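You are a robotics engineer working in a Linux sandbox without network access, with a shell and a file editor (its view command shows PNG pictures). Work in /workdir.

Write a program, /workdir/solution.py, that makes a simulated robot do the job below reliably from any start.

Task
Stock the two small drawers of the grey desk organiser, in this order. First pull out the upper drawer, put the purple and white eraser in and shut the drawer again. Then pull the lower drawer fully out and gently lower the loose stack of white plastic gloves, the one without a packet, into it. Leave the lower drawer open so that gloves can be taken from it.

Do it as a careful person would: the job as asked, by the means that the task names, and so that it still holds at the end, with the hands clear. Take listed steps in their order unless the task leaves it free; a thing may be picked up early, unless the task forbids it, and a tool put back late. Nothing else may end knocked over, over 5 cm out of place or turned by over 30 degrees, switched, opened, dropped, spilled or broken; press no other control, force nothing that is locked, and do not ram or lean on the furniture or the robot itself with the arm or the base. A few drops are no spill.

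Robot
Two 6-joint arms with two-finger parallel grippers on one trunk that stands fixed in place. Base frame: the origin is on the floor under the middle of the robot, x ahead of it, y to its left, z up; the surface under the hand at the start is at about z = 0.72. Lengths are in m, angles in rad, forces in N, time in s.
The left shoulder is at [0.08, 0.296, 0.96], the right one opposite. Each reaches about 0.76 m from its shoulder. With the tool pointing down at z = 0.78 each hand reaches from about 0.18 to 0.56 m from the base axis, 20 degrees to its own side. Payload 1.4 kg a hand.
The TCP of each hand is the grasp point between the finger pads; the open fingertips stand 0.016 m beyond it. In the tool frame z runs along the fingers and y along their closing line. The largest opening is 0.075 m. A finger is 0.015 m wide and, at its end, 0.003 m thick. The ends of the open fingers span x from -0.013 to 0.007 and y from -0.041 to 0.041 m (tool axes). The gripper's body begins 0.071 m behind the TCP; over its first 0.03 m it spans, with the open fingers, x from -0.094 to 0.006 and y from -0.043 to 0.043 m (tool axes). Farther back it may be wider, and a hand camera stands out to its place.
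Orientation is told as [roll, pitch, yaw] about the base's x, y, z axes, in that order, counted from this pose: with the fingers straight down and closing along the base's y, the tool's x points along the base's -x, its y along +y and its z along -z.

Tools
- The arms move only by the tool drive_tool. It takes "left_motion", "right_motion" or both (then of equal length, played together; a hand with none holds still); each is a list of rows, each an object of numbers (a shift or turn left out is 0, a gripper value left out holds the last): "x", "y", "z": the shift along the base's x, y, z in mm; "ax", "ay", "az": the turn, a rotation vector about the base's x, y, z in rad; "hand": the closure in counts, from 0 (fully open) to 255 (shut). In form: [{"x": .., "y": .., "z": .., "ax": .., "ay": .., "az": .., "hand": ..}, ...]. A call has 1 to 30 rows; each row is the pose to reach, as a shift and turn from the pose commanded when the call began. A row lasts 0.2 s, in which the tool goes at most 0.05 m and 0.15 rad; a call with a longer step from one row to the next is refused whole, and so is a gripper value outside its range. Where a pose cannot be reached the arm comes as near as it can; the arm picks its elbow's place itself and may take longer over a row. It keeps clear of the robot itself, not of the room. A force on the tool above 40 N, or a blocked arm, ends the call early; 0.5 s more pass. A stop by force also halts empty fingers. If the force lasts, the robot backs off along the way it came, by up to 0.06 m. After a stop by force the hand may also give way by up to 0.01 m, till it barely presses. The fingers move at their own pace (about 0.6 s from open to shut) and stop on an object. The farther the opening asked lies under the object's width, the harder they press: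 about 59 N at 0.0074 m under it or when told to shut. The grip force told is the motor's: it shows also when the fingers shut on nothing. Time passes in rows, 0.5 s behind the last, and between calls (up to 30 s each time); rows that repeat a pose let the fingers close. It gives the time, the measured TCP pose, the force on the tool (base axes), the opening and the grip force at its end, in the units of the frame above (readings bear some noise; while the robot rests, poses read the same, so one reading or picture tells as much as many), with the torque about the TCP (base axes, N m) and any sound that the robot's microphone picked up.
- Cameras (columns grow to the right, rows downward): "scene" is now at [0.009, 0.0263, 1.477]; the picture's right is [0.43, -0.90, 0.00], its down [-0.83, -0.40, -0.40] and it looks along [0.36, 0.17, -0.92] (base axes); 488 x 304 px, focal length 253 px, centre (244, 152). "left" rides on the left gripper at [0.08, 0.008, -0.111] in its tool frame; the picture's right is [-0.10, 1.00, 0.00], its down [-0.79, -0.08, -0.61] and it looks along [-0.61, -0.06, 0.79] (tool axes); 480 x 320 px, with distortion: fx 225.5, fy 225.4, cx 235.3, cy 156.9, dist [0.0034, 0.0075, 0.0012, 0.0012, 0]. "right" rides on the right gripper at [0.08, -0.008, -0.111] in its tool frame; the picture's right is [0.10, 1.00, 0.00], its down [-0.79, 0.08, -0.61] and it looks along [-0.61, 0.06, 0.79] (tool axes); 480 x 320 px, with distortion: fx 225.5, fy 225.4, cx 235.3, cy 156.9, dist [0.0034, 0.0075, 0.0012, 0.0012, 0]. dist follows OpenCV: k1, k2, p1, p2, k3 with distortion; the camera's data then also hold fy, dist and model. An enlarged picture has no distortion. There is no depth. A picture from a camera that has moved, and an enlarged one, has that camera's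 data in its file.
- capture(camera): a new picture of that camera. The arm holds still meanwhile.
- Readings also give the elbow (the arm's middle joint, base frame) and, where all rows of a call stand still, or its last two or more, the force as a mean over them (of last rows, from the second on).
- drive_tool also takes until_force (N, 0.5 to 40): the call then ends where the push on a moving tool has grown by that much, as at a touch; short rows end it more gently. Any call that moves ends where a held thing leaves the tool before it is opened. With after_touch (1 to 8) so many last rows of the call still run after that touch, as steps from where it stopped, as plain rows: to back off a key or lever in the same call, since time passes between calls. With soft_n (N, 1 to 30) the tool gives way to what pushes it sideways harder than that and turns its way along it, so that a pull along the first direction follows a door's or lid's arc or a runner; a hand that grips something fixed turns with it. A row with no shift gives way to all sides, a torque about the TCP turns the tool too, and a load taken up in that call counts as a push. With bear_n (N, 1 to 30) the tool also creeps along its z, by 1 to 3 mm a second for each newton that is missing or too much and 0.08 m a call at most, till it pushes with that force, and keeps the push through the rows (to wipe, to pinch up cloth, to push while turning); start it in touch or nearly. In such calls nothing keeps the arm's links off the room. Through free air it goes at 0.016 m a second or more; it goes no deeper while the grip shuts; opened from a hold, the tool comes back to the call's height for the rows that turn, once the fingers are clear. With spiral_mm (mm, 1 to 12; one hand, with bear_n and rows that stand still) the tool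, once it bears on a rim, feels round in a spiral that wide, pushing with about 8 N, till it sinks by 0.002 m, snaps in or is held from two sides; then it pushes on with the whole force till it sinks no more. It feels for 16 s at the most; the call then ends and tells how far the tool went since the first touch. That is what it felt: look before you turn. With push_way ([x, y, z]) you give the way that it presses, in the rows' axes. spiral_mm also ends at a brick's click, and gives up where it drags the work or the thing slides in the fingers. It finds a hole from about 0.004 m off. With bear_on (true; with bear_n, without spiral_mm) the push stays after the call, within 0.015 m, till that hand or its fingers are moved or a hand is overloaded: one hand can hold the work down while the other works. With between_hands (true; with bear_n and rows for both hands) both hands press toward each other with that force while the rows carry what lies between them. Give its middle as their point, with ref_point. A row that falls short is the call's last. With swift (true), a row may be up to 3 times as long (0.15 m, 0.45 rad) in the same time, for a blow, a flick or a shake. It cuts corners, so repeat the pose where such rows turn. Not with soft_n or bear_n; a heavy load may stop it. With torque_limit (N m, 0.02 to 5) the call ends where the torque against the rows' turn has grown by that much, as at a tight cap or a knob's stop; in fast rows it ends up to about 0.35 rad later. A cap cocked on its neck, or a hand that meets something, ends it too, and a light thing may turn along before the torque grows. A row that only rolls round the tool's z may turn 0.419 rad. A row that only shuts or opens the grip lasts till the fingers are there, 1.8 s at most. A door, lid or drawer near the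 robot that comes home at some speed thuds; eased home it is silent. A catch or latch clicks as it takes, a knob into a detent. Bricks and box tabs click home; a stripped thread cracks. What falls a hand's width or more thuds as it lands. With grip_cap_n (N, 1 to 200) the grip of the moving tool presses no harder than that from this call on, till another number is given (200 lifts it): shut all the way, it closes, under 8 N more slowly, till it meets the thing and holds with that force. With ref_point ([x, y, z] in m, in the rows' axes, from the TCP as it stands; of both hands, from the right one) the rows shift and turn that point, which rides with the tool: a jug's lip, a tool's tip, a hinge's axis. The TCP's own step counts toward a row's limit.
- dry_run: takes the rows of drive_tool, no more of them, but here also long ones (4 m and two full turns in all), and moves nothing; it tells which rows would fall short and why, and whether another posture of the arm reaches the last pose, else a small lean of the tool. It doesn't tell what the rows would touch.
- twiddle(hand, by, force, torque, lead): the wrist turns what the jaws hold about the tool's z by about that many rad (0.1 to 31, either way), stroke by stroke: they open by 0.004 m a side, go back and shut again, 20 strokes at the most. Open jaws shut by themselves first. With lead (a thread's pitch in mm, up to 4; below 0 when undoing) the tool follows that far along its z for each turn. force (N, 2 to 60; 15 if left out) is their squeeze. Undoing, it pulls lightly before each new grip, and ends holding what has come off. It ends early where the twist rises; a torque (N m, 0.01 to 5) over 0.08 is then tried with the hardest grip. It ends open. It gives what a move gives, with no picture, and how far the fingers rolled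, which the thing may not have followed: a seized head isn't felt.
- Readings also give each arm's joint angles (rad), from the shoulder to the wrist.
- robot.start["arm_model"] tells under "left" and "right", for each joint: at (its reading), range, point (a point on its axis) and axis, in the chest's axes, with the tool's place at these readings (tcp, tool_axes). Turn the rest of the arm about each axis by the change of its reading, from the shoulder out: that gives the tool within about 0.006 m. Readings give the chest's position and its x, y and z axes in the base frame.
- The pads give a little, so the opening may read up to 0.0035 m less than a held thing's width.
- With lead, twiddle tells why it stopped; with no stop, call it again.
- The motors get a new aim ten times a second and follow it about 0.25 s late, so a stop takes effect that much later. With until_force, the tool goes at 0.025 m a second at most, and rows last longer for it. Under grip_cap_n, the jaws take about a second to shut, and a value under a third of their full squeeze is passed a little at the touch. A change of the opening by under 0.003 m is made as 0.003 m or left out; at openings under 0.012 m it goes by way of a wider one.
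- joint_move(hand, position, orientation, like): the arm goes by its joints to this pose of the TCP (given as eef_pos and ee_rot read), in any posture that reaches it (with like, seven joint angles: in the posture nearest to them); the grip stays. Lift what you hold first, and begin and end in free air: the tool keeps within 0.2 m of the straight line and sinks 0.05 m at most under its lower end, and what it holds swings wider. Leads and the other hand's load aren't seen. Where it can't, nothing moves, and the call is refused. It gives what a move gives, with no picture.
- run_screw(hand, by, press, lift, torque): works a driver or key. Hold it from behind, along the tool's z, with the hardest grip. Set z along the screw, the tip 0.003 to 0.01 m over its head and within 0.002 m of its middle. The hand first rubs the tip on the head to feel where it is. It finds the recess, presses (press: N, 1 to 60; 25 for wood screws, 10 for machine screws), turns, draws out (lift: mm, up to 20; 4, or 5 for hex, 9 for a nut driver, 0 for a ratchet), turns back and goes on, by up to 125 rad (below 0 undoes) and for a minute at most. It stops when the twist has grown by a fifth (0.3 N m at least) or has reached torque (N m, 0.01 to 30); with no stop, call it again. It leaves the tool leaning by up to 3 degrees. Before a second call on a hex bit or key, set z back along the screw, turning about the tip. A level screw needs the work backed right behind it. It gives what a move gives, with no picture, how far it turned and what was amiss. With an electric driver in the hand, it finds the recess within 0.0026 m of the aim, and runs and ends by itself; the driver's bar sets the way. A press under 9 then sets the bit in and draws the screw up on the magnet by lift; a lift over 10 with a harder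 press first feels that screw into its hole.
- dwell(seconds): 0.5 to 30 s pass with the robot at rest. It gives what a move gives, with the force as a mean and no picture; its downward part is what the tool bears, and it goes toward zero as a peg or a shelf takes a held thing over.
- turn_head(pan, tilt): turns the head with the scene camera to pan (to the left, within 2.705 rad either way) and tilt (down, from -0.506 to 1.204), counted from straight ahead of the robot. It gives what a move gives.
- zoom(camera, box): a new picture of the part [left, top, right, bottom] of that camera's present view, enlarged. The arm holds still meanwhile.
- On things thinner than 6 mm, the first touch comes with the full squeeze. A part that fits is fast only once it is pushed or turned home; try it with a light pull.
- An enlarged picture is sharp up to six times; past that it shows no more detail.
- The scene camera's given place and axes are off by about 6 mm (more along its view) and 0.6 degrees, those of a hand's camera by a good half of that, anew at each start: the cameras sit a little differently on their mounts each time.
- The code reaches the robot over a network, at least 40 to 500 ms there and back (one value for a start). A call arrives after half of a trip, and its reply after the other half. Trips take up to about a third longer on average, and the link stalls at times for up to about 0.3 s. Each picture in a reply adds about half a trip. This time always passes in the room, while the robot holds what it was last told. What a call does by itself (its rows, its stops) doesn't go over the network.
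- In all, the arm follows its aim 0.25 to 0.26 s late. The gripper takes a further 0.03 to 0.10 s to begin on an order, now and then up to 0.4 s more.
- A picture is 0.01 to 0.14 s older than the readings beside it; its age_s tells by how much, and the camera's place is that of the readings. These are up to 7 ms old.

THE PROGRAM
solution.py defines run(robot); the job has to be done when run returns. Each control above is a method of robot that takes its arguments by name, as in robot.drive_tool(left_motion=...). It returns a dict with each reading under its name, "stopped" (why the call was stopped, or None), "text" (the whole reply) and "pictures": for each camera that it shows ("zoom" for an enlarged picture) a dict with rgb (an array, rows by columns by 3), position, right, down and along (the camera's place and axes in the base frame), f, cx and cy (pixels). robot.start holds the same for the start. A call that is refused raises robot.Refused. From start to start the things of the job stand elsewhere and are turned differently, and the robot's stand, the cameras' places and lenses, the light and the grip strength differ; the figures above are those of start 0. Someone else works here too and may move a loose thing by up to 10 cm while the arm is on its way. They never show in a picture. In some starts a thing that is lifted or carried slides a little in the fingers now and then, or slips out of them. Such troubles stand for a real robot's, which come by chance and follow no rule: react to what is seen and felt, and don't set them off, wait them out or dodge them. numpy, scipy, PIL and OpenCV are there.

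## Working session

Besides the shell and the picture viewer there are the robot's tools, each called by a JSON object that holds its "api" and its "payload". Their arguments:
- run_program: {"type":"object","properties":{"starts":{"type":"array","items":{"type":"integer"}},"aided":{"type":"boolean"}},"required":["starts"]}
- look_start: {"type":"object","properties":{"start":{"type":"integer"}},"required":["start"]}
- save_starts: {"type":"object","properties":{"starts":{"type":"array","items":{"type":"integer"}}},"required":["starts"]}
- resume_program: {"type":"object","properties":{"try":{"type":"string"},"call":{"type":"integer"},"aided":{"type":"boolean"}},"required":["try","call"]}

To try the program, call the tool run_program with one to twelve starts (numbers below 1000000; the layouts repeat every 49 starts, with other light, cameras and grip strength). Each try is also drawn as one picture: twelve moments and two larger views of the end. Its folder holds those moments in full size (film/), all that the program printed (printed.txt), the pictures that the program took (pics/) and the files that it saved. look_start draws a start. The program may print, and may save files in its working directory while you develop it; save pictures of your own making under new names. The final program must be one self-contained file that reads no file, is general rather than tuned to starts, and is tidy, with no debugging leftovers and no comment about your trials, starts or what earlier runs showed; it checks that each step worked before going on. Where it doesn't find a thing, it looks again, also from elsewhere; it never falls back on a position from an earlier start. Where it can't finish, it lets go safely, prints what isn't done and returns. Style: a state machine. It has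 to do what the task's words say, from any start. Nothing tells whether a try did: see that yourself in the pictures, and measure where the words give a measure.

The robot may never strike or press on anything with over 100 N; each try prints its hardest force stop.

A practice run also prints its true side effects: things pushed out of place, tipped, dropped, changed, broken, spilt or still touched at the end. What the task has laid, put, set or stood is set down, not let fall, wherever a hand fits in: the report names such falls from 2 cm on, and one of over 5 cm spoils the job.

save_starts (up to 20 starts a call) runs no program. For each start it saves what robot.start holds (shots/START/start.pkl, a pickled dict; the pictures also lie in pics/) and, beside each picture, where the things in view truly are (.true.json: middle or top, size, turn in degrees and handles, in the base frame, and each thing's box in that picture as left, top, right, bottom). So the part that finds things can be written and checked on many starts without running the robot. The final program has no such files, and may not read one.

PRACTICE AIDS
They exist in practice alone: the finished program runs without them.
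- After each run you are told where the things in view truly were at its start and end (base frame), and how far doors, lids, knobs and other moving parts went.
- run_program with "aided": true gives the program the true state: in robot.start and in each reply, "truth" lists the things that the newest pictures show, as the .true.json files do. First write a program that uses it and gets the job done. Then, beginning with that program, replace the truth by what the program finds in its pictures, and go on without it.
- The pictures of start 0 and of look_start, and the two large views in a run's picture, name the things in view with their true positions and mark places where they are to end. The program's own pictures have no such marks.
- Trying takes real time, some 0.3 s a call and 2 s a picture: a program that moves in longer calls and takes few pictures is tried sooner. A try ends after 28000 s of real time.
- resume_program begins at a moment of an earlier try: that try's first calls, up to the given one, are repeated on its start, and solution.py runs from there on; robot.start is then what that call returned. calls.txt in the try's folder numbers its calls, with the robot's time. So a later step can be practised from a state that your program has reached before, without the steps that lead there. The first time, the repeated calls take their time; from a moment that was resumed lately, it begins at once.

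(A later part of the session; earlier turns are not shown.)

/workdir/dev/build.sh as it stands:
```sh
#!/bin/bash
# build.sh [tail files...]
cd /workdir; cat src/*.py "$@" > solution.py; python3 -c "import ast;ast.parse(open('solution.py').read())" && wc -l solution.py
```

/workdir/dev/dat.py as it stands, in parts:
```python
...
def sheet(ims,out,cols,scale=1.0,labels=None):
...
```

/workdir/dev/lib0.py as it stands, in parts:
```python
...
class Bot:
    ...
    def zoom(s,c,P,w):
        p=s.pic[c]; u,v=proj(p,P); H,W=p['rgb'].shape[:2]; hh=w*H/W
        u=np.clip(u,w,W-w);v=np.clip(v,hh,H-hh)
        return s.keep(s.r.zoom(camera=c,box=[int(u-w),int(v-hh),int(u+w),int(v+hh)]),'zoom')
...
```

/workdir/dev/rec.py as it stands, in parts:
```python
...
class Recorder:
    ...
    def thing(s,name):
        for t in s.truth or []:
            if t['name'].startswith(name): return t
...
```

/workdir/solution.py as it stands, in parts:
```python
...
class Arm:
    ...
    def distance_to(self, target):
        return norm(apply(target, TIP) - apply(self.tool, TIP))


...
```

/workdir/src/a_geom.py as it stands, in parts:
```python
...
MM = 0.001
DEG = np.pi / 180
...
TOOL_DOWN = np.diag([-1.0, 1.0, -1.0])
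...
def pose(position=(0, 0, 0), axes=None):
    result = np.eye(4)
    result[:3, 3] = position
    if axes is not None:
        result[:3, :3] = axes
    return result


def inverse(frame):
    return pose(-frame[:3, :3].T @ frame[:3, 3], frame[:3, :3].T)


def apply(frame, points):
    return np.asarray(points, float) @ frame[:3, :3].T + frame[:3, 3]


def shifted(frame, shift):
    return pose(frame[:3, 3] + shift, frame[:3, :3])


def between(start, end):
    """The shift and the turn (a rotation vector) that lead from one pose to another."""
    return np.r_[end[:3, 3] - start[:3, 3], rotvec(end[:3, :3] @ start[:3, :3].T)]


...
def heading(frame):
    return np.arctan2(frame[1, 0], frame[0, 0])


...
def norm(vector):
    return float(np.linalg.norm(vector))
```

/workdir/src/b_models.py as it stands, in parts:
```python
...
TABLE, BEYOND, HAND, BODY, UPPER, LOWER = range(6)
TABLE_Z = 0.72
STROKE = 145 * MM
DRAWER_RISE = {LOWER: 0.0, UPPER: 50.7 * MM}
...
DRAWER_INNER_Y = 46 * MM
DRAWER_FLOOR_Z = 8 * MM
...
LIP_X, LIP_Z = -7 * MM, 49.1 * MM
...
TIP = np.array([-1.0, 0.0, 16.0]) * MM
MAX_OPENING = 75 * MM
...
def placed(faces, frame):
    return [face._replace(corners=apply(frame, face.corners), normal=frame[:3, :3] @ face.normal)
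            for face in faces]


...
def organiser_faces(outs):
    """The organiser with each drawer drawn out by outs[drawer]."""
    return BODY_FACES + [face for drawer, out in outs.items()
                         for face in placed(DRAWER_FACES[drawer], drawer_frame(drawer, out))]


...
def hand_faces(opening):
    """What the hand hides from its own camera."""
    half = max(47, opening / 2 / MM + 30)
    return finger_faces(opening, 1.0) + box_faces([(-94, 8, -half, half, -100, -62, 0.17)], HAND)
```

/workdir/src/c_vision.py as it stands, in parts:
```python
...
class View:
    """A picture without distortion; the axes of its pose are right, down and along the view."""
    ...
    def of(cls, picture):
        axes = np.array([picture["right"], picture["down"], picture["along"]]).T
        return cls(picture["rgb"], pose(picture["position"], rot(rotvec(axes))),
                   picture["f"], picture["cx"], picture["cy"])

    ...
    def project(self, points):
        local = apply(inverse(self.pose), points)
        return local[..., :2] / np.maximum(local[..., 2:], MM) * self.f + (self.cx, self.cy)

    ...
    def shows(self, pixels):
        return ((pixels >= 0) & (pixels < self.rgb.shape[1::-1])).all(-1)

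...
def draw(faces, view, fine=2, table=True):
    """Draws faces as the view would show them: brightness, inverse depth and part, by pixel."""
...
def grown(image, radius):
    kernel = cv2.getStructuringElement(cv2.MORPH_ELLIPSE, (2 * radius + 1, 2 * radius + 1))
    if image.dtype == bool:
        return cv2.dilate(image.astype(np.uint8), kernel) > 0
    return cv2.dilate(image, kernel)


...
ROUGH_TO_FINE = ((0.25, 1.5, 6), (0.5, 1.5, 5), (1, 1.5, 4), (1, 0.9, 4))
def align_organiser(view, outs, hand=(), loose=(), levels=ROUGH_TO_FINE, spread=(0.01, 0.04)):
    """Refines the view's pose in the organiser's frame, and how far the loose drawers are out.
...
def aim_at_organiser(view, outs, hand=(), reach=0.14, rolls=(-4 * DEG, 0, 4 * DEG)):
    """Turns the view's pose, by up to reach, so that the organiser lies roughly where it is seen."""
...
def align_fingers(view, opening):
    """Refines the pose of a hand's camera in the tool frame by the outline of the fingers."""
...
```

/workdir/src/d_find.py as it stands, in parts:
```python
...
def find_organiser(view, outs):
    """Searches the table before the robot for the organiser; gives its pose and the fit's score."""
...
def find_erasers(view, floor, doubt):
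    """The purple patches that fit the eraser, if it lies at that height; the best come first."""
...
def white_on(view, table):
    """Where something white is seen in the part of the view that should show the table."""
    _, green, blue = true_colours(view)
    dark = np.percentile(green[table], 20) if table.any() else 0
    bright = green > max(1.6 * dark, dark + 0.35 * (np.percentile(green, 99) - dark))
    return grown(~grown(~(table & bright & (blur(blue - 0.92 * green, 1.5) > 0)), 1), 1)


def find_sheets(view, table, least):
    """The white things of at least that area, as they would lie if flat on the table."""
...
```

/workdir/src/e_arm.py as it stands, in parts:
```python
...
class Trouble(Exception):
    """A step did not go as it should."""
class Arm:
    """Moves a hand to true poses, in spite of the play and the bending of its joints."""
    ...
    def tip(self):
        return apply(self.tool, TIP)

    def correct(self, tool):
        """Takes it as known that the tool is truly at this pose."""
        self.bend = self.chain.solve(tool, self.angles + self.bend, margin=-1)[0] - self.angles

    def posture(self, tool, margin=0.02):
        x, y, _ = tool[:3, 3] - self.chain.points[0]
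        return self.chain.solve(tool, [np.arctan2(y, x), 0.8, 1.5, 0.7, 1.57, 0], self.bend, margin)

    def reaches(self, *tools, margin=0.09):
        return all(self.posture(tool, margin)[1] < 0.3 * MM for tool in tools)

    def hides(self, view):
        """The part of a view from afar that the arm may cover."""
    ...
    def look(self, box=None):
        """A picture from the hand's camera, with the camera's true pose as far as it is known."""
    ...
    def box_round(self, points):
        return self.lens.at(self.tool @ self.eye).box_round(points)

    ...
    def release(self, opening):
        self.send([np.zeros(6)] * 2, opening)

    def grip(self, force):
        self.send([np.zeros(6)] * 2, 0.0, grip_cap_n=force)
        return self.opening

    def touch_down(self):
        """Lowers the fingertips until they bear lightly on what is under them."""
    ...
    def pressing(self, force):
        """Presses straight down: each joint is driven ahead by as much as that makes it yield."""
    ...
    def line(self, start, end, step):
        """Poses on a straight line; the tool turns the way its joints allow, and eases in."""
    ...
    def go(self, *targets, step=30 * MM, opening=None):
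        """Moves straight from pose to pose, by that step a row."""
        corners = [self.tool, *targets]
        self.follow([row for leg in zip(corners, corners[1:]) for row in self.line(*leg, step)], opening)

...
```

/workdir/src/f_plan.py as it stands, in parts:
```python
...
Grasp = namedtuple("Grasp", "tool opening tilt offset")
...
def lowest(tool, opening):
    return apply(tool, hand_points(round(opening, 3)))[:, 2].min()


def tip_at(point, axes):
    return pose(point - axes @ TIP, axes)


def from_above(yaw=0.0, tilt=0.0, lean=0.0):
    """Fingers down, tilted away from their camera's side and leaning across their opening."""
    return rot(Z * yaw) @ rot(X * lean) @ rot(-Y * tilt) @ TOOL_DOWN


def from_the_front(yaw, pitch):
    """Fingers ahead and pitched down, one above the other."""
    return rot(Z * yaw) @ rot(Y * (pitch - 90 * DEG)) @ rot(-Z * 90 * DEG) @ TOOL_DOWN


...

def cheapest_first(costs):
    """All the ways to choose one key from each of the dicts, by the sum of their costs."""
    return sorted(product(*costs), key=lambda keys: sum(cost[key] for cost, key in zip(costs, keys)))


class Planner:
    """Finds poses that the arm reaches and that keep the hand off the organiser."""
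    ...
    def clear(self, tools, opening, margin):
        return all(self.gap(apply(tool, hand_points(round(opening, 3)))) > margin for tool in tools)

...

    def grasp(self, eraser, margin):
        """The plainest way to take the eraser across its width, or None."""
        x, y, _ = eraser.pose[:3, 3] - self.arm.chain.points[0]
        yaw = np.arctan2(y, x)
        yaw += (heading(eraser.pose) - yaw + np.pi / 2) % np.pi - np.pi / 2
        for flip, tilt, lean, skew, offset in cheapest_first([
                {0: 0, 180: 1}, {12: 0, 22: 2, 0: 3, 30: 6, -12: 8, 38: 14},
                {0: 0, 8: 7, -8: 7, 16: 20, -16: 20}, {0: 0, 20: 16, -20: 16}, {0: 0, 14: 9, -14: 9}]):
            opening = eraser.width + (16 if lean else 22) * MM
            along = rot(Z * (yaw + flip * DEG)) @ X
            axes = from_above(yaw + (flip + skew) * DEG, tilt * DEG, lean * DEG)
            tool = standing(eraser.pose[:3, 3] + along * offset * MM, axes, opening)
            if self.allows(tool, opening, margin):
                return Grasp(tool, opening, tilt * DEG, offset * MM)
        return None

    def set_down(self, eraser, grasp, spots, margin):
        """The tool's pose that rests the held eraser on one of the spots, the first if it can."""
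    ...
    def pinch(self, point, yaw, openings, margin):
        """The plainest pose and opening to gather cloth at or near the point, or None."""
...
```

```bash
cd /workdir && python3 - <<'E'
s=open('src/f_plan.py').read()
s=s.replace('''def cheapest_first(costs):
    """All the ways to choose one key from each of the dicts, by the sum of their costs."""
    return sorted(product(*costs), key=lambda keys: sum(cost[key] for cost, key in zip(costs, keys)))
''','''def cheapest_first(costs, limit=np.inf):
    """The ways to choose one key from each of the dicts, by the sum of their costs."""
    ways = [(sum(cost[key] for cost, key in zip(costs, keys)), keys) for keys in product(*costs)]
    return [keys for total, keys in sorted(ways) if total <= limit]
''')
s=s.replace("def grasp(self, eraser, margin):","def grasp(self, eraser, margin, limit=np.inf):").replace("{0: 0, 14: 9, -14: 9}]):","{0: 0, 14: 9, -14: 9}], limit):")
open('src/f_plan.py','w').write(s)
E
cat > src/g_job.py <<'E'
# ---------------------------------------------------------------------------------------------
# The job
# ---------------------------------------------------------------------------------------------

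UPPER_OUT = 135 * MM            # how far the upper drawer is drawn for the eraser
SHUT_WITHIN = 2 * MM
OPEN_WITHIN = 5 * MM
TRAVEL_Z = TABLE_Z + 155 * MM   # fingertips clear of the organiser
GLOVES_CARRY_Z = TABLE_Z + 200 * MM
LIP_OPENING = 15 * MM
LIP_GRIP, ERASER_GRIP, GLOVES_GRIP, GLOVES_PRESS = 20, 25, 30, 14      # N
GOOD_FIT, POOR_FIT = 0.52, 0.4
MOST_VISITS = 12

# Parts of the hand camera's picture: round the fingertips, and round a drawer's front.
FINGERS_BOX, FRONT_BOX = (120, 60, 360, 220), (90, 20, 390, 220)

RIGHT_REST = pose((0.27, -0.29, 1.03), TOOL_DOWN)
LEFT_REST = pose((0.2, 0.55, 1.02), from_above(55 * DEG))
# Where the left hand waits and how the head is turned for a look over the table.
LOOKOUTS = [(LEFT_REST, 0.35, 1.0), (LEFT_REST, -0.1, 1.05),
            (pose((0.3, 0.12, 1.0), from_above(20 * DEG, 10 * DEG)), 0.8, 1.1)]
# The parts of the table that the head's camera enlarges: x, y and half their size.
TABLE_PARTS = [(0.52, 0.2, 0.27), (0.35, 0.45, 0.2), (0.6, 0.45, 0.2), (0.42, -0.05, 0.25)]
# Where the hand's camera searches, in the organiser's frame: x, y and the way it faces.
SEARCH_PLACES = [(-0.15, 0.22, -30), (-0.1, 0.3, 10), (-0.33, 0.08, -20), (-0.33, 0.28, 30), (-0.22, -0.12, -20)]


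class State(Enum):
    """Each state is carried out by the method of Job that bears its name."""
    PREPARE = "making room"
    SURVEY = "looking over the table"
    CHOOSE = "choosing the next step"
    OPEN_UPPER = "pulling out the upper drawer"
    FETCH_ERASER = "picking up the eraser"
    MOVE_ERASER = "moving the eraser clear of the organiser"
    STOW_ERASER = "putting the eraser in"
    SHUT_UPPER = "shutting the upper drawer"
    OPEN_LOWER = "pulling out the lower drawer"
    FETCH_GLOVES = "picking up the gloves"
    STOW_GLOVES = "lowering the gloves in"
    CHECK_GLOVES = "checking the gloves"
    RECOVER = "backing off"
    DONE = "done"


def square(centre, half):
    return np.asarray(centre) + np.array(list(product((-half, half), (-half, half), (0,))))


class Job:
    def __init__(self, robot):
        self.robot = robot
        self.arm, self.other_arm = Arm(robot, "left"), Arm(robot, "right")
        self.organiser = None
        self.outs = {UPPER: 0.0, LOWER: 0.0}
        self.unsure = set()         # drawers that may have moved since they were measured
        self.eye_measured = False
        self.eraser = self.gloves = self.grasp = self.drawer_bend = None
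        self.sheets = []
        self.eraser_in = self.gloves_in = False

    def run(self):
        state, visits = State.PREPARE, Counter()
        while state is not State.DONE:
            visits[state] += 1
            if visits[state] > MOST_VISITS * (4 if state is State.CHOOSE else 1):
                self.give_up()
                return
            try:
                state = getattr(self, state.name.lower())()
            except (Trouble, self.robot.Refused) as trouble:
                print(f"Trouble while {state.value}: {trouble}.")
                state = State.RECOVER
        print("Done: the eraser is in the shut upper drawer and the gloves are in the open lower one.")

    # --- Seeing ------------------------------------------------------------------------------

    def at(self, x, y, z):
        return apply(self.organiser, (x, y, z))

    def floor_of(self, drawer):
        return DRAWER_RISE[drawer] + DRAWER_FLOOR_Z

    def planner(self, outs=None):
        return Planner(self.arm, self.organiser, outs or self.outs)

    def hand_in_view(self):
        return placed(hand_faces(self.arm.opening), inverse(self.arm.eye))

    def fit_organiser(self, view, outs, loose):
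        """Aligns the organiser from where it is expected, else from where it seems to be."""
        view, hand = view.at(inverse(self.organiser) @ view.pose), self.hand_in_view()
        fit = align_organiser(view, outs, hand, loose)
        if fit.score < GOOD_FIT:
            aimed = view.at(aim_at_organiser(view, outs, hand)[1])
            for levels in (ROUGH_TO_FINE, ROUGH_TO_FINE[1:]):
                if fit.score < GOOD_FIT:
                    fit = max(fit, align_organiser(aimed, outs, hand, loose, levels), key=lambda f: f.score)
        return fit

    def sight(self, view, loose=(), guesses=({},)):
        """Learns from a picture of the organiser where the hand is and how far drawers are out."""
        fit = max((self.fit_organiser(view, {**self.outs, **guess}, loose) for guess in guesses),
                  key=lambda f: f.score)
        tool = self.organiser @ fit.camera @ inverse(self.arm.eye)
        if fit.score < POOR_FIT or self.arm.distance_to(tool) > 50 * MM:
            raise Trouble("the organiser isn't seen as expected")
        self.arm.correct(tool)
        self.outs = fit.outs
        return view.at(tool @ self.arm.eye)

    def table_in(self, view, by_hand):
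        """The part of a view that shows the table, or what lies on it."""
        local = view.at(inverse(self.organiser) @ view.pose)
        faces = organiser_faces(self.outs) + (placed(self.hand_in_view(), local.pose) if by_hand else [])
        hidden = grown(draw(faces, local, 1).part != TABLE, 3)
        if not by_hand:
            hidden |= self.arm.hides(view) | self.other_arm.hides(view)
        return ~hidden

    def in_upper_drawer(self, eraser):
        x, y, _ = apply(inverse(self.organiser), eraser.pose[:3, 3])
        return -self.outs[UPPER] < x < 20 * MM and abs(y) < DRAWER_INNER_Y

    def erasers_in(self, view, doubt):
        """What looks like the eraser, in the upper drawer or on the table."""
        found = [eraser for eraser in find_erasers(view, TABLE_Z + self.floor_of(UPPER), doubt)
                 if self.in_upper_drawer(eraser)] or find_erasers(view, TABLE_Z, doubt)
        return [eraser for eraser in found if eraser.misfit < 4]

    def gloves_in_view(self, view, by_hand):
        """The unprinted white thing on the table that is most like the gloves."""
        sheets = find_sheets(view, self.table_in(view, by_hand), 25e-4)
        if not by_hand:
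            self.sheets += sheets
        plain = [sheet for sheet in sheets if sheet.printed < 0.01 and sheet.cut < 0.6
                 and np.ptp(sheet.points, axis=0).max() < 0.35]
        return max(plain, key=lambda sheet: sheet.area * (1 - sheet.cut), default=None)

    def scene_views(self):
        """Enlarged pictures from the head, from one lookout after another."""
        for rest, pan, tilt in LOOKOUTS:
            self.travel(rest)
            self.robot.turn_head(pan=pan, tilt=tilt)
            whole = View.of(self.robot.capture(camera="scene")["pictures"]["scene"])

            def enlarge(centre, half):
                box = whole.box_round(square(centre, half))
                return View.of(self.robot.zoom(camera="scene", box=box)["pictures"]["zoom"])

            for x, y, half in TABLE_PARTS:
                yield enlarge((x, y, TABLE_Z), half), enlarge

    # --- Moving ------------------------------------------------------------------------------

    def travel(self, target, opening=None, height=TRAVEL_Z, step=30 * MM):
        """Goes to the target straight if that is clear, else over the organiser."""
        start, corners = self.arm.tool, []
        if self.organiser is not None and (height > TRAVEL_Z or not self.way_is_clear(start, target)):
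            corners = [shifted(tool, Z * (height - apply(tool, TIP)[2])) for tool in (start, target)
                       if apply(tool, TIP)[2] < height - 5 * MM]
        if corners and opening is not None and self.arm.tip[2] < height - 5 * MM:
            self.arm.go(corners.pop(0), step=step)
        self.arm.go(*corners, target, opening=opening, step=step)

    def way_is_clear(self, start, target):
        way = self.arm.line(start, target, 15 * MM)
        return (min(lowest(tool, MAX_OPENING) for tool in way) > TABLE_Z + 35 * MM
                and self.planner().clear(way, MAX_OPENING, 25 * MM))

    def hover(self, point, tilts, opening=None, **options):
        """Brings the fingertips to the point, square to the organiser, at the first tilt in reach."""
        tools = [tip_at(point, from_above(heading(self.organiser), tilt * DEG)) for tilt in tilts]
        self.travel(next(filter(self.arm.reaches, tools), tools[-1]), opening, **options)

    def view_drawers(self, loose=()):
        """Looks at the whole of both drawers from above and before them."""
        self.hover(self.at(-0.2, 0, 0.17), (20, 30), MAX_OPENING)
        corners = list(product((-0.18, 0.05), (-0.13, 0.1), (0, 0.11)))
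        view = self.arm.look(self.arm.box_round(apply(self.organiser, corners)))
        for drawer in list(self.unsure):
            view = self.sight(view, [drawer], [{drawer: out} for out in np.linspace(0, STROKE, 9)])
            self.unsure.remove(drawer)
        return self.sight(view, loose)

    def measure_eye(self):
        """Finds how the hand's camera truly sits, from the open fingers against the light."""
        for x, tilt in ((-0.15, 35), (-0.12, 45)):
            self.hover(self.at(x, 0, 0.215), [tilt], MAX_OPENING)
            view = self.arm.look(FINGERS_BOX)
            fit = align_fingers(view.at(self.arm.mount), self.arm.opening)
            if fit.score > 0.75:
                self.arm.eye, self.eye_measured = fit.camera, True
                self.sight(view.at(self.arm.tool @ self.arm.eye))
                return
        raise Trouble("the fingers aren't seen clearly")

    def face_drawer(self, drawer, height, opening, goal):
        """Brings the fingertips close before a drawer's front, at that height on it."""
        def spot(out, gap):
            return self.at(-out - gap, 0, DRAWER_RISE[drawer] + height)

        choices = [from_the_front(heading(self.organiser), pitch * DEG) for pitch in (26, 30, 34, 38, 42)]
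        ends = [spot(min(self.outs[drawer], goal), 0), spot(max(self.outs[drawer], goal), 30 * MM)]
        axes = next((axes for axes in choices
                     if self.arm.reaches(*(tip_at(end, axes) for end in ends), margin=0.04)), choices[-1])
        self.travel(tip_at(spot(self.outs[drawer], 50 * MM), axes), opening)
        self.sight(self.arm.look(FRONT_BOX))
        self.arm.go(tip_at(spot(self.outs[drawer], 27 * MM), axes), step=6 * MM)
        self.sight(self.arm.look(FRONT_BOX), [drawer] if self.outs[drawer] > SHUT_WITHIN else [])
        self.advance(spot(self.outs[drawer], 14 * MM))

    def advance(self, point, step=3 * MM):
        """Takes the fingertips to the point without turning the hand."""
        self.arm.shift(point - self.arm.tip, step)

    def slide(self, drawer, goal, beyond=0.0, step=8 * MM):
        """Moves the drawer that is held or touched along its runners, and measures where it got."""
        self.unsure.add(drawer)
        self.arm.shift(self.organiser[:3, 0] * (self.outs[drawer] - goal - beyond), step)
        self.outs[drawer] = goal
        self.sight(self.arm.look(FRONT_BOX), [drawer])
        self.unsure.remove(drawer)

    def leave_drawer(self, drawer):
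        self.arm.shift(self.organiser[:3, :3] @ (-30 * MM, 0, 8 * MM), 8 * MM)
        self.sight(self.arm.look(FRONT_BOX), [drawer])

    def pull(self, drawer, goal):
        """Pinches the lip of a drawer and draws it out."""
        height = LIP_Z - 0.5 * MM
        self.face_drawer(drawer, height, LIP_OPENING, goal)
        reach = LIP_OPENING / 2 * -self.arm.tool[2, 2]
        self.advance(self.at(-self.outs[drawer] - reach, 0, DRAWER_RISE[drawer] + height))
        if not 2 * MM < self.arm.grip(LIP_GRIP) < 8 * MM:
            raise Trouble("the fingers missed the lip")
        self.sight(self.arm.look(FRONT_BOX))
        for out in (70 * MM, goal):
            if out > self.outs[drawer] + 2 * MM:
                self.slide(drawer, out, 5 * MM if out == STROKE else 0.0)
                if self.arm.opening < 1.5 * MM:
                    self.unsure.add(drawer)
                    raise Trouble("the lip slipped from the fingers")
        self.arm.release(LIP_OPENING)
        self.leave_drawer(drawer)

    def set_eraser_down(self, spots, outs):
        """Carries the eraser over the first spot that will do, and tells the pose to set it down."""
        planner = self.planner(outs)
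        for margin in (14 * MM, 7 * MM):
            tool = planner.set_down(self.eraser, self.grasp, spots, margin)
            if tool is not None:
                return tool
        raise Trouble("there is no room to set the eraser down")

    def let_eraser_go(self):
        self.arm.release(self.eraser.width + 12 * MM)
        self.grasp = None

    # --- States ------------------------------------------------------------------------------

    def prepare(self):
        self.other_arm.go(RIGHT_REST)
        return State.SURVEY

    def survey(self):
        """Finds the organiser and what is still to be put in."""
        organiser, self.eraser, self.gloves, self.sheets = None, None, None, []
        for view, enlarge in self.scene_views():
            if organiser is None:
                found, score = find_organiser(view, self.outs)
                if score < POOR_FIT:
                    continue
                organiser = self.organiser = found
            if not self.eraser_in and self.eraser is None:
                for eraser in self.erasers_in(view, 2 * MM)[:3]:
                    if self.eraser is None:
                        closer = self.erasers_in(enlarge(eraser.pose[:3, 3], 0.06), 2 * MM)
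                        self.eraser = closer[0] if closer else None
            if not self.gloves_in and self.gloves is None:
                self.gloves = self.gloves_in_view(view, by_hand=False)
            if self.gloves_in or (self.gloves if self.eraser_in else self.eraser):
                break
        if organiser is None:
            raise Trouble("the organiser isn't found")
        if not self.eye_measured:
            self.measure_eye()
        if self.unsure:
            self.view_drawers()
        return State.CHOOSE

    def choose(self):
        upper_is_shut = self.outs[UPPER] < SHUT_WITHIN
        if not self.eraser_in:
            if self.eraser is None:
                return State.SURVEY if upper_is_shut else State.SHUT_UPPER
            if self.in_upper_drawer(self.eraser) or self.easy_grasp():
                return State.FETCH_ERASER if self.outs[UPPER] > UPPER_OUT - 12 * MM else State.OPEN_UPPER
            return State.FETCH_ERASER if upper_is_shut else State.SHUT_UPPER
        if not upper_is_shut:
            return State.SHUT_UPPER
        if self.outs[LOWER] < STROKE - OPEN_WITHIN:
            return State.OPEN_LOWER
        if not self.gloves_in:
            return State.SURVEY if self.gloves is None else State.FETCH_GLOVES
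        self.travel(LEFT_REST)
        return State.DONE

    def easy_grasp(self):
        """A plain grasp of the eraser with room to spare beside the open upper drawer, or None."""
        return self.planner({**self.outs, UPPER: UPPER_OUT}).grasp(self.eraser, 16 * MM, limit=12)

    def open_upper(self):
        self.pull(UPPER, UPPER_OUT)
        return State.CHOOSE

    def fetch_eraser(self):
        planner = self.planner()
        grasp = (planner.grasp(self.eraser, 16 * MM, limit=12) or planner.grasp(self.eraser, 10 * MM)
                 or planner.grasp(self.eraser, 4 * MM))
        if grasp is None:
            raise Trouble("the eraser lies out of reach")
        self.travel(shifted(grasp.tool, 75 * MM * Z), grasp.opening)
        for half, tolerance, height in ((0.13, 28 * MM, 28 * MM), (0.06, 12 * MM, 8 * MM)):
            expected = self.eraser.pose
            view = self.arm.look(self.arm.box_round(square(expected[:3, 3], half)))
            seen = self.erasers_in(view, 12 * MM)
            if not seen:
                raise Trouble("the eraser is no longer where it was")
            seen, shift = seen[0], expected[:3, 3] - seen[0].pose[:3, 3]
            self.arm.correct(shifted(self.arm.tool, seen.lift * Z))
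            if norm(shift) > tolerance or abs(expected[:3, 0] @ seen.pose[:3, 1]) > np.sin(15 * DEG):
                self.eraser = seen
                self.arm.go(shifted(grasp.tool, 75 * MM * Z))
                return State.CHOOSE
            self.arm.correct(shifted(self.arm.tool, shift))
            self.arm.go(shifted(grasp.tool, height * Z), step=height / 2)
        self.arm.touch_down()
        width = self.arm.grip(ERASER_GRIP)
        sections = [section for section in ERASER_SECTIONS if abs(section[0] - 1 * MM - width) < 4 * MM]
        if not sections:
            raise Trouble("the fingers missed the eraser")
        self.eraser = self.eraser._replace(width=sections[0][0], height=sections[0][1])
        self.grasp = grasp
        self.arm.shift(50 * MM * Z, 10 * MM)
        return self.carry_on()

    def carry_on(self):
        return State.STOW_ERASER if self.outs[UPPER] > UPPER_OUT - 12 * MM else State.MOVE_ERASER

    def move_eraser(self):
        spots = [self.at(x, y, 0) for y in (0.17, 0.22, 0.12) for x in (-0.2, -0.26, -0.14)]
        spots = [spot for spot in spots
                 if all(np.linalg.norm(sheet.points - spot, axis=1).min() > 70 * MM for sheet in self.sheets)]
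        tool = self.set_eraser_down(spots, {**self.outs, UPPER: UPPER_OUT})
        self.travel(shifted(tool, 20 * MM * Z), step=20 * MM)
        self.arm.touch_down()
        self.let_eraser_go()
        self.arm.shift(60 * MM * Z, 15 * MM)
        return State.SURVEY

    def stow_eraser(self):
        floor = self.floor_of(UPPER)
        spots = [self.at(share * -self.outs[UPPER], 0, floor) for share in (0.56, 0.49, 0.63)]
        tool = self.set_eraser_down(spots, self.outs)
        self.travel(shifted(tool, 80 * MM * Z), step=20 * MM)
        self.sight(self.arm.look())
        self.arm.go(shifted(tool, 25 * MM * Z), step=10 * MM)
        self.sight(self.arm.look())
        self.advance(apply(tool, TIP) + 2 * MM * Z, 4 * MM)
        self.let_eraser_go()
        self.arm.shift(70 * MM * Z, 15 * MM)
        seen = self.erasers_in(self.view_drawers([UPPER]), 3 * MM)
        if not (seen and self.in_upper_drawer(seen[0])):
            raise Trouble("the eraser isn't seen in the drawer")
        self.eraser_in = True
        return State.CHOOSE

    def shut_upper(self):
        """Pushes the drawer home with the shut fingers, the last of the way slowly."""
        height = LIP_Z - 20 * MM
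        self.face_drawer(UPPER, height, 0.0, 0.0)
        self.advance(self.at(-self.outs[UPPER] - 2 * MM, 0, DRAWER_RISE[UPPER] + height))
        if self.outs[UPPER] > 30 * MM:
            self.slide(UPPER, 20 * MM)
        self.unsure.add(UPPER)
        self.advance(self.at(1.5 * MM, 0, DRAWER_RISE[UPPER] + height), 2 * MM)
        self.outs[UPPER] = 0.0
        self.leave_drawer(UPPER)
        self.unsure.remove(UPPER)
        return State.CHOOSE if self.eraser_in else State.SURVEY

    def open_lower(self):
        self.pull(LOWER, STROKE)
        return State.CHOOSE

    def over_lower_drawer(self, z):
        return self.at(-0.43 * self.outs[LOWER], 0, z - TABLE_Z)

    def fetch_gloves(self):
        """Presses the open fingers on the stack, so that they gather all its layers."""
        self.hover(self.over_lower_drawer(TABLE_Z + 0.14), (22, 28, 34), MAX_OPENING)
        self.sight(self.arm.look())
        self.drawer_bend = self.arm.bend
        for height in (0.11, 0.11, 0.11):
            self.hover(self.gloves.centre + height * Z, (22, 28, 34, 40))
            view = self.arm.look()
            try:
                view = self.sight(view)
            except Trouble:
                pass
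            self.gloves = self.gloves_in_view(view, by_hand=True)
            if self.gloves is None:
                raise Trouble("the gloves are no longer where they were")
            if self.gloves.cut < 0.08:
                break
        plan = self.planner().pinch(self.gloves.centre, self.gloves.yaw, (MAX_OPENING, 55 * MM), 8 * MM)
        if plan is None:
            raise Trouble("the gloves lie out of reach")
        tool, opening = plan
        self.arm.go(shifted(tool, 60 * MM * Z), shifted(tool, 18 * MM * Z), step=15 * MM, opening=opening)
        view = self.arm.look()
        table = self.table_in(view, by_hand=True)
        pixels = view.project(self.gloves.points)
        columns, rows = pixels[view.shows(pixels)].astype(int).T
        if white_on(view, table)[rows, columns].sum() < 0.7 * table[rows, columns].sum():
            raise Trouble("the gloves are no longer where they were")
        self.arm.touch_down()
        with self.arm.pressing(GLOVES_PRESS):
            width = self.arm.grip(GLOVES_GRIP)
        if width < 2 * MM:
            raise Trouble("the fingers missed the gloves")
        self.grasp = Grasp(tool, opening, np.arccos(-tool[2, 2]), 0.0)
        return State.STOW_GLOVES

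    def stow_gloves(self):
        self.arm.shift((GLOVES_CARRY_Z - self.arm.tip[2]) * Z, 15 * MM)
        if self.arm.opening < 1.5 * MM:
            raise Trouble("the gloves slipped from the fingers")
        self.arm.bend = self.drawer_bend
        axes = from_above(heading(self.organiser), max(self.grasp.tilt, 22 * DEG))
        self.arm.go(tip_at(self.over_lower_drawer(GLOVES_CARRY_Z), axes), step=15 * MM)
        self.arm.go(tip_at(self.over_lower_drawer(TABLE_Z + self.floor_of(LOWER) + 15 * MM), axes), step=7 * MM)
        self.arm.release(30 * MM)
        self.grasp = None
        self.arm.shift(100 * MM * Z, 10 * MM)
        return State.CHECK_GLOVES

    def check_gloves(self):
        self.view_drawers([LOWER])
        self.gloves_in = True
        return State.CHOOSE

    def recover(self):
        """Goes on with a thing that is still held; else frees the fingers and looks round anew."""
        self.arm.note(self.robot.dwell(seconds=0.5))
        if self.grasp and self.arm.opening > (1.5 * MM if self.eraser_in else 7 * MM):
            return State.STOW_GLOVES if self.eraser_in else self.carry_on()
        self.grasp = None
        self.back_off()
        return State.SURVEY

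    def back_off(self):
        level = -self.arm.tool[2, 2] < np.cos(45 * DEG)
        self.arm.release(max(self.arm.opening, LIP_OPENING if level else 34 * MM))
        if self.arm.tip[2] < TRAVEL_Z:
            self.arm.shift(-35 * MM * self.arm.tool[:3, 2] if level else 40 * MM * Z, 10 * MM)

    def give_up(self):
        print("Not done.")


def run(robot):
    Job(robot).run()
E
python3 - <<'E'
s=open('/workdir/src/e_arm.py').read()
s=s.replace('''    def posture(self''','''    def distance_to(self, tool):
        return norm(apply(tool, TIP) - self.tip)

    def posture(self''')
open('/workdir/src/e_arm.py','w').write(s)
E
cat > dev/main.py <<'E'
import os
def main(robot):
    job=Job(robot); F=open('trace.txt','w')
    def note(*a): print(*a,file=F,flush=True)
    def tipO(): return (apply(inverse(job.organiser),job.arm.tip)/MM) if job.organiser is not None else None
    for st in State:
        n=st.name.lower()
        if hasattr(job,n):
            def wrap(f=getattr(job,n),n=n):
                def g():
                    robot.label=' '+n; note('==',n,'call',robot.n,'t',robot.last['time'])
                    try: return f()
                    except Exception as e: note('!!',repr(e)); raise
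                return g
            setattr(job,n,wrap())
    fo=job.fit_organiser
    def fit(view,outs,loose):
        f=fo(view,outs,loose); t=job.organiser@f.camera@inverse(job.arm.eye); d=between(job.arm.tool,t)
        if f.score>robot.log[-1].get('fit',{}).get('score',-1): robot.log[-1].update(fit=f._asdict(),eye=job.arm.eye,guess=inverse(job.organiser)@view.pose,outs0=outs,loose=loose,opening=job.arm.opening)
        u,l=robot.thing('upper org'),robot.thing('lower org')
        note(robot.n,'fit %.2f'%f.score,'corr',(apply(t,TIP)-job.arm.tip)/MM,d[3:]/DEG,'tip',apply(f.camera@inverse(job.arm.eye),TIP)/MM,'outs',np.array([f.outs[UPPER],f.outs[LOWER]])/MM,'w %.1f'%(job.arm.opening/MM),u and u['now'],l and l['now'])
        return f
    job.fit_organiser=fit
    ei=job.erasers_in
    def er(view,doubt):
        r=ei(view,doubt); robot.log[-1].update(view=view.pose,erasers=[x._asdict() for x in r],O=job.organiser,outs=dict(job.outs))
        note(robot.n,'erasers',[(apply(inverse(job.organiser),x.pose[:3,3])/MM,round(heading(x.pose)/DEG),round(x.width/MM),'lift %.1f mis %.1f'%(x.lift/MM,x.misfit)) for x in r]); return r
    job.erasers_in=er
    gi=job.gloves_in_view
    def gl(view,by_hand):
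        r=gi(view,by_hand); robot.log[-1].update(view=view.pose,O=job.organiser,outs=dict(job.outs))
        note(robot.n,'gloves',r and (apply(inverse(job.organiser),r.centre)/MM,round(r.yaw/DEG),'a %d cut %.2f'%(r.area*1e4,r.cut))); return r
    job.gloves_in_view=gl
    for n in ('grip','touch_down','release'):
        def wrap(f=getattr(job.arm,n),n=n):
            def g(*a):
                t=tipO(); r=f(*a); note(robot.n,n,t,'->',tipO(),'w %.1f'%(job.arm.opening/MM),'F',robot.last['left_wrist_force']); return r
            return g
        setattr(job.arm,n,wrap())
    if 'tweak' in globals(): tweak(job,robot,note)
    job.run()
E
dev/build.sh dev/rec.py dev/main.py
```

```text
1442 solution.py
```

{"api": "run_program", "payload": {"starts": [0,9,11,28], "aided": true}}

```text
start 0: the program ran to its end; ended at 133 s after 67 calls; force stops 0; side effects: none; picture: runs/014_start0/film.png
truly, at the start (base frame, m): upper organiser drawer middle [0.645, 0.188, 0.789], slid to 0.0 (shut 0.0, open 0.145); eraser middle [0.382, 0.304, 0.726], turned 136.0 degrees; lower organiser drawer middle [0.645, 0.188, 0.739], slid to 0.0 (shut 0.0, open 0.145); loose stack of plastic gloves middle [0.403, -0.021, 0.723], its own corners [[0.336, -0.078, 0.722], [0.469, -0.08, 0.723], [0.459, 0.059, 0.723], [0.328, 0.039, 0.722]], 100% lying open; lower drawer top [0.646, 0.188, 0.728], turned -90.0 degrees; pen middle [0.588, -0.415, 0.725], turned -84.0 degrees; pen middle [0.618, -0.41, 0.725], turned -94.0 degrees; marker pen middle [0.653, -0.42, 0.729], turned -87.0 degrees; glue stick middle [0.7, -0.372, 0.768], turned -70.0 degrees; antiseptic tube middle [0.75, -0.455, 0.776], turned -120.0 degrees; lid middle [0.81, -0.445, 0.81],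 turned -130.0 degrees
truly, at the end (base frame, m): upper organiser drawer middle [0.507, 0.18, 0.789], slid to 0.1319 (shut 0.0, open 0.145); eraser middle [0.382, 0.304, 0.726], turned 136.0 degrees; upper drawer top [0.508, 0.18, 0.778], turned -88.0 degrees; lower organiser drawer middle [0.639, 0.184, 0.739], slid to 0.0 (shut 0.0, open 0.145); loose stack of plastic gloves middle [0.403, -0.021, 0.723], its own corners [[0.336, -0.078, 0.722], [0.469, -0.08, 0.723], [0.459, 0.059, 0.723], [0.328, 0.039, 0.722]], 100% lying open; desk organiser middle [0.647, 0.096, 0.776], turned -88.0 degrees; packet of large gloves middle [0.511, 0.592, 0.723], its own corners [[0.397, 0.5, 0.721], [0.513, 0.505, 0.72], [0.513, 0.68, 0.72], [0.399, 0.684, 0.726]], 75% lying open
truly, parts that move: upper organiser drawer slides from 0 (shut) to 145 (open) mm: 0 at the start, 0 to 131.9 on the way, 131.9 at the end; lower organiser drawer slides from 0 (shut) to 145 (open) mm: 0 at the start, 0 to 0 on the way, 0 at the end
ot's body; short by 0.012 m and 0.017 rad)"}
Trouble while backing off: the arm fell short.
  call 37 drive_tool None {'left hand out of reach, approached as far as the arm can': "row 1 (row 1: the arm would meet the robot's body; short by 0.009 m and 0.0 rad)"}
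Trouble while backing off: the arm fell short.
  call 40 drive_tool None {'left hand out of reach, approached as far as the arm can': "row 1 (row 1: the arm would meet the robot's body; short by 0.008 m and 0.0 rad)"}
Trouble while backing off: the arm fell short.
  call 43 drive_tool None {'left hand out of reach, approached as far as the arm can': "row 1 (row 1: the arm would meet the robot's body; short by 0.008 m and 0.0 rad)"}
Trouble while backing off: the arm fell short.
  call 46 drive_tool None {'left hand out of reach, approached as far as the arm can': "row 1 (row 1: the arm would meet the robot's body; short by 0.008 m and 0.0 rad)"}
Trouble while backing off: the arm fell short.
  call 49 drive_tool None {'left hand out of reach, approached as far as the arm can': "row 1 (row 1: the arm would meet the robot's body; short by 0.008 m and 0.0 rad)"}
Trouble while backing off: the arm fell short.
  call 52 drive_tool None {'left hand out of reach, approached as far as the arm can': "row 1 (row 1: the arm would meet the robot's body; short by 0.009 m and 0.0 rad)"}
Trouble while backing off: the arm fell short.
  call 55 drive_tool None {'left hand out of reach, approached as far as the arm can': "row 1 (row 1: the arm would meet the robot's body; short by 0.008 m and 0.0 rad)"}
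Trouble while backing off: the arm fell short.
  call 58 drive_tool None {'left hand out of reach, approached as far as the arm can': "row 1 (row 1: the arm would meet the robot's body; short by 0.008 m and 0.0 rad)"}
Trouble while backing off: the arm fell short.
  call 61 drive_tool None {'left hand out of reach, approached as far as the arm can': "row 1 (row 1: the arm would meet the robot's body; short by 0.008 m and 0.0 rad)"}
Trouble while backing off: the arm fell short.
  call 64 drive_tool None {'left hand out of reach, approached as far as the arm can': "row 1 (row 1: the arm would meet the robot's body; short by 0.009 m and 0.0 rad)"}
Trouble while backing off: the arm fell short.
  call 67 drive_tool None {'left hand out of reach, approached as far as the arm can': "row 1 (row 1: the arm would meet the robot's body; short by 0.008 m and 0.0 rad)"}
Trouble while backing off: the arm fell short.
Not done.

start 9: the program ran to its end; ended at 175 s after 91 calls; force stops 0; side effects: none; picture: runs/014_start9/film.png
truly, at the start (base frame, m): upper organiser drawer middle [0.695, 0.138, 0.789], slid to 0.0 (shut 0.0, open 0.145); eraser middle [0.673, 0.246, 0.726], turned -62.0 degrees; lower organiser drawer middle [0.695, 0.138, 0.739], slid to 0.0 (shut 0.0, open 0.145); loose stack of plastic gloves middle [0.453, -0.071, 0.723], its own corners [[0.386, -0.128, 0.722], [0.518, -0.131, 0.723], [0.509, 0.009, 0.723], [0.378, -0.011, 0.722]], 100% lying open
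truly, at the end (base frame, m): upper organiser drawer middle [0.695, 0.138, 0.789], slid to 0.0 (shut 0.0, open 0.145); eraser middle [0.746, 0.294, 0.726], turned -62.0 degrees; lower organiser drawer middle [0.695, 0.138, 0.739], slid to 0.0 (shut 0.0, open 0.145); loose stack of plastic gloves middle [0.453, -0.071, 0.723], its own corners [[0.386, -0.128, 0.722], [0.518, -0.131, 0.723], [0.509, 0.009, 0.723], [0.378, -0.011, 0.722]], 100% lying open
truly, parts that move: upper organiser drawer slides from 0 (shut) to 145 (open) mm: 0 at the start, 0 to 0 on the way, 0 at the end; lower organiser drawer slides from 0 (shut) to 145 (open) mm: 0 at the start, 0 to 0 on the way, 0 at the end
  call 4 capture None {'taken': ''}
Trouble while picking up the eraser: the eraser lies out of reach.
  call 19 capture None {'taken': ''}
Trouble while picking up the eraser: the eraser lies out of reach.
  call 26 capture None {'taken': ''}
Trouble while picking up the eraser: the eraser lies out of reach.
  call 33 capture None {'taken': ''}
Trouble while picking up the eraser: the eraser lies out of reach.
  call 40 capture None {'taken': ''}
Trouble while picking up the eraser: the eraser lies out of reach.
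  call 47 capture None {'taken': ''}
Trouble while picking up the eraser: the eraser lies out of reach.
  call 54 capture None {'taken': ''}
Trouble while picking up the eraser: the eraser lies out of reach.
  call 61 capture None {'taken': ''}
Trouble while picking up the eraser: the eraser lies out of reach.
  call 68 capture None {'taken': ''}
Trouble while picking up the eraser: the eraser lies out of reach.
  call 75 capture None {'taken': ''}
Trouble while picking up the eraser: the eraser lies out of reach.
  call 82 capture None {'taken': ''}
Trouble while picking up the eraser: the eraser lies out of reach.
  call 89 capture None {'taken': ''}
Not done.

start 11: the program ran to its end; ended at 543 s after 335 calls; force stops 0; side effects: none; picture: runs/014_start11/film.png
truly, at the start (base frame, m): upper organiser drawer middle [0.745, 0.238, 0.789], slid to 0.0 (shut 0.0, open 0.145); eraser middle [0.478, 0.378, 0.726], turned -42.0 degrees; lower organiser drawer middle [0.745, 0.238, 0.739], slid to 0.0 (shut 0.0, open 0.145); loose stack of plastic gloves middle [0.503, 0.029, 0.723], its own corners [[0.436, -0.028, 0.722], [0.569, -0.03, 0.723], [0.559, 0.109, 0.723], [0.428, 0.089, 0.722]], 100% lying open
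truly, at the end (base frame, m): upper organiser drawer middle [0.646, 0.24, 0.789], slid to 0.102 (shut 0.0, open 0.145); eraser middle [0.608, 0.241, 0.786], turned 0.0 degrees; upper drawer top [0.647, 0.24, 0.778], turned -91.0 degrees; lower organiser drawer middle [0.748, 0.239, 0.739], slid to 0.0002 (shut 0.0, open 0.145); loose stack of plastic gloves middle [0.503, 0.029, 0.723], its own corners [[0.436, -0.028, 0.722], [0.569, -0.03, 0.723], [0.559, 0.109, 0.723], [0.428, 0.089, 0.722]], 100% lying open; desk organiser middle [0.752, 0.151, 0.776], turned -91.0 degrees; packet of large gloves middle [0.611, 0.642, 0.723], its own corners [[0.497, 0.55, 0.721], [0.613, 0.555, 0.72], [0.613, 0.73, 0.72], [0.499, 0.734, 0.726]], 75% lying open
truly, parts that move: upper organiser drawer slides from 0 (shut) to 145 (open) mm: 0 at the start, 0 to 134.5 on the way, 102 at the end; lower organiser drawer slides from 0 (shut) to 145 (open) mm: 0 at the start, 0 to 0.2 on the way, 0.2 at the end
  call 4 capture None {'taken': ''}
Trouble while putting the eraser in: the eraser isn't seen in the drawer.
  call 47 capture None {'taken': ''}
Trouble while shutting the upper drawer: the organiser isn't seen as expected.
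  call 68 capture None {'taken': ''}
Trouble while picking up the eraser: the eraser lies out of reach.
  call 79 capture None {'taken': ''}
Trouble while shutting the upper drawer: the organiser isn't seen as expected.
  call 95 capture None {'taken': ''}
  call 103 capture None {'taken': ''}
  call 112 capture None {'taken': ''}
Trouble while shutting the upper drawer: the organiser isn't seen as expected.
  call 126 capture None {'taken': ''}
  call 134 capture None {'taken': ''}
  call 142 capture None {'taken': ''}
Trouble while shutting the upper drawer: the organiser isn't seen as expected.
  call 156 capture None {'taken': ''}
  call 164 capture None {'taken': ''}
  call 173 capture None {'taken': ''}
Trouble while shutting the upper drawer: the organiser isn't seen as expected.
  call 187 capture None {'taken': ''}
  call 195 capture None {'taken': ''}
  call 203 capture None {'taken': ''}
Trouble while shutting the upper drawer: the organiser isn't seen as expected.
  call 217 capture None {'taken': ''}
  call 225 capture None {'taken': ''}
  call 234 capture None {'taken': ''}
Trouble while shutting the upper drawer: the organiser isn't seen as expected.
  call 248 capture None {'taken': ''}
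  call 256 capture None {'taken': ''}
  call 265 capture None {'taken': ''}
Trouble while shutting the upper drawer: the organiser isn't seen as expected.
  call 279 capture None {'taken': ''}
  call 287 capture None {'taken': ''}
  call 295 capture None {'taken': ''}
Trouble while shutting the upper drawer: the organiser isn't seen as expected.
  call 309 capture None {'taken': ''}
  call 316 capture None {'taken': ''}
  call 325 capture None {'taken': ''}
Trouble while shutting the upper drawer: the organiser isn't seen as expected.
Not done.

start 28: the program ran to its end; ended at 485 s after 220 calls; force stops 0; side effects: none; picture: runs/014_start28/film.png
truly, at the start (base frame, m): upper organiser drawer middle [0.745, 0.138, 0.789], slid to 0.0 (shut 0.0, open 0.145); eraser middle [0.473, 0.118, 0.726], turned 72.0 degrees; lower organiser drawer middle [0.745, 0.138, 0.739], slid to 0.0 (shut 0.0, open 0.145); loose stack of plastic gloves middle [0.503, -0.071, 0.723], its own corners [[0.436, -0.128, 0.722], [0.568, -0.131, 0.723], [0.559, 0.009, 0.723], [0.428, -0.011, 0.722]], 100% lying open
truly, at the end (base frame, m): upper organiser drawer middle [0.742, 0.135, 0.789], slid to 0.0 (shut 0.0, open 0.145); eraser middle [0.698, 0.129, 0.786], turned -179.0 degrees; lower organiser drawer middle [0.597, 0.131, 0.739], slid to 0.145 (shut 0.0, open 0.145); loose stack of plastic gloves middle [0.526, -0.082, 0.726], its own corners [[0.473, -0.144, 0.722], [0.6, -0.121, 0.729], [0.573, -0.009, 0.725], [0.444, -0.031, 0.722]], 100% lying open; lower drawer top [0.598, 0.131, 0.728], turned -88.0 degrees; desk organiser middle [0.75, 0.048, 0.776], turned -88.0 degrees
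truly, parts that move: upper organiser drawer slides from 0 (shut) to 145 (open) mm: 0 at the start, 0 to 131 on the way, 0 at the end; lower organiser drawer slides from 0 (shut) to 145 (open) mm: 0 at the start, 0 to 145 on the way, 145 at the end
 as expected.
  call 149 capture None {'taken': ''}
Trouble while picking up the gloves: the organiser isn't seen as expected.
  call 158 capture None {'taken': ''}
  call 172 drive_tool stopped in row 2 (left hand): the arm was blocked; the commanded pose is now the measured one {'stops so far': 1}
Trouble while picking up the gloves: the hand was stopped: stopped in row 2 (left hand): the arm was blocked; the commanded pose is now the measured one.
  call 173 dwell None {'stops so far': 1}
  call 174 drive_tool None {'stops so far': 1}
  call 175 drive_tool None {'stops so far': 1}
  call 176 drive_tool None {'stops so far': 1}
  call 177 drive_tool None {'stops so far': 1}
  call 178 turn_head None {'stops so far': 1}
  call 179 capture None {'taken': ''}
  call 181 drive_tool None {'stops so far': 1}
  call 183 drive_tool None {'stops so far': 1}
  call 185 drive_tool None {'stops so far': 1}
  call 187 drive_tool None {'stops so far': 1}
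  call 189 drive_tool None {'stops so far': 1}
  call 191 drive_tool None {'stops so far': 1}
  call 192 drive_tool stopped in row 4 (left hand): the arm was blocked (hand on something outside); the commanded pose is now the measured one {'stops so far': 2}
Trouble while picking up the gloves: the hand was stopped: stopped in row 4 (left hand): the arm was blocked (hand on something outside); the commanded pose is now the measured one.
  call 193 dwell None {'stops so far': 2}
  call 194 drive_tool None {'stops so far': 2}
  call 195 drive_tool None {'stops so far': 2}
  call 196 drive_tool None {'stops so far': 2}
  call 197 drive_tool None {'stops so far': 2}
  call 198 turn_head None {'stops so far': 2}
  call 199 capture None {'taken': ''}
  call 201 drive_tool None {'stops so far': 2}
Trouble while picking up the gloves: the organiser isn't seen as expected.
  call 203 dwell None {'stops so far': 2}
  call 204 drive_tool None {'stops so far': 2}
  call 205 drive_tool None {'stops so far': 2}
  call 206 drive_tool None {'stops so far': 2}
  call 207 turn_head None {'stops so far': 2}
  call 208 capture None {'taken': ''}
  call 210 drive_tool None {'stops so far': 2}
  call 212 drive_tool None {'stops so far': 2}
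  call 214 drive_tool None {'stops so far': 2}
  call 216 drive_tool None {'stops so far': 2}
Trouble while picking up the gloves: the gloves lie out of reach.
  call 218 dwell None {'stops so far': 2}
  call 219 drive_tool None {'stops so far': 2}
  call 220 drive_tool None {'stops so far': 2}
Not done.
```

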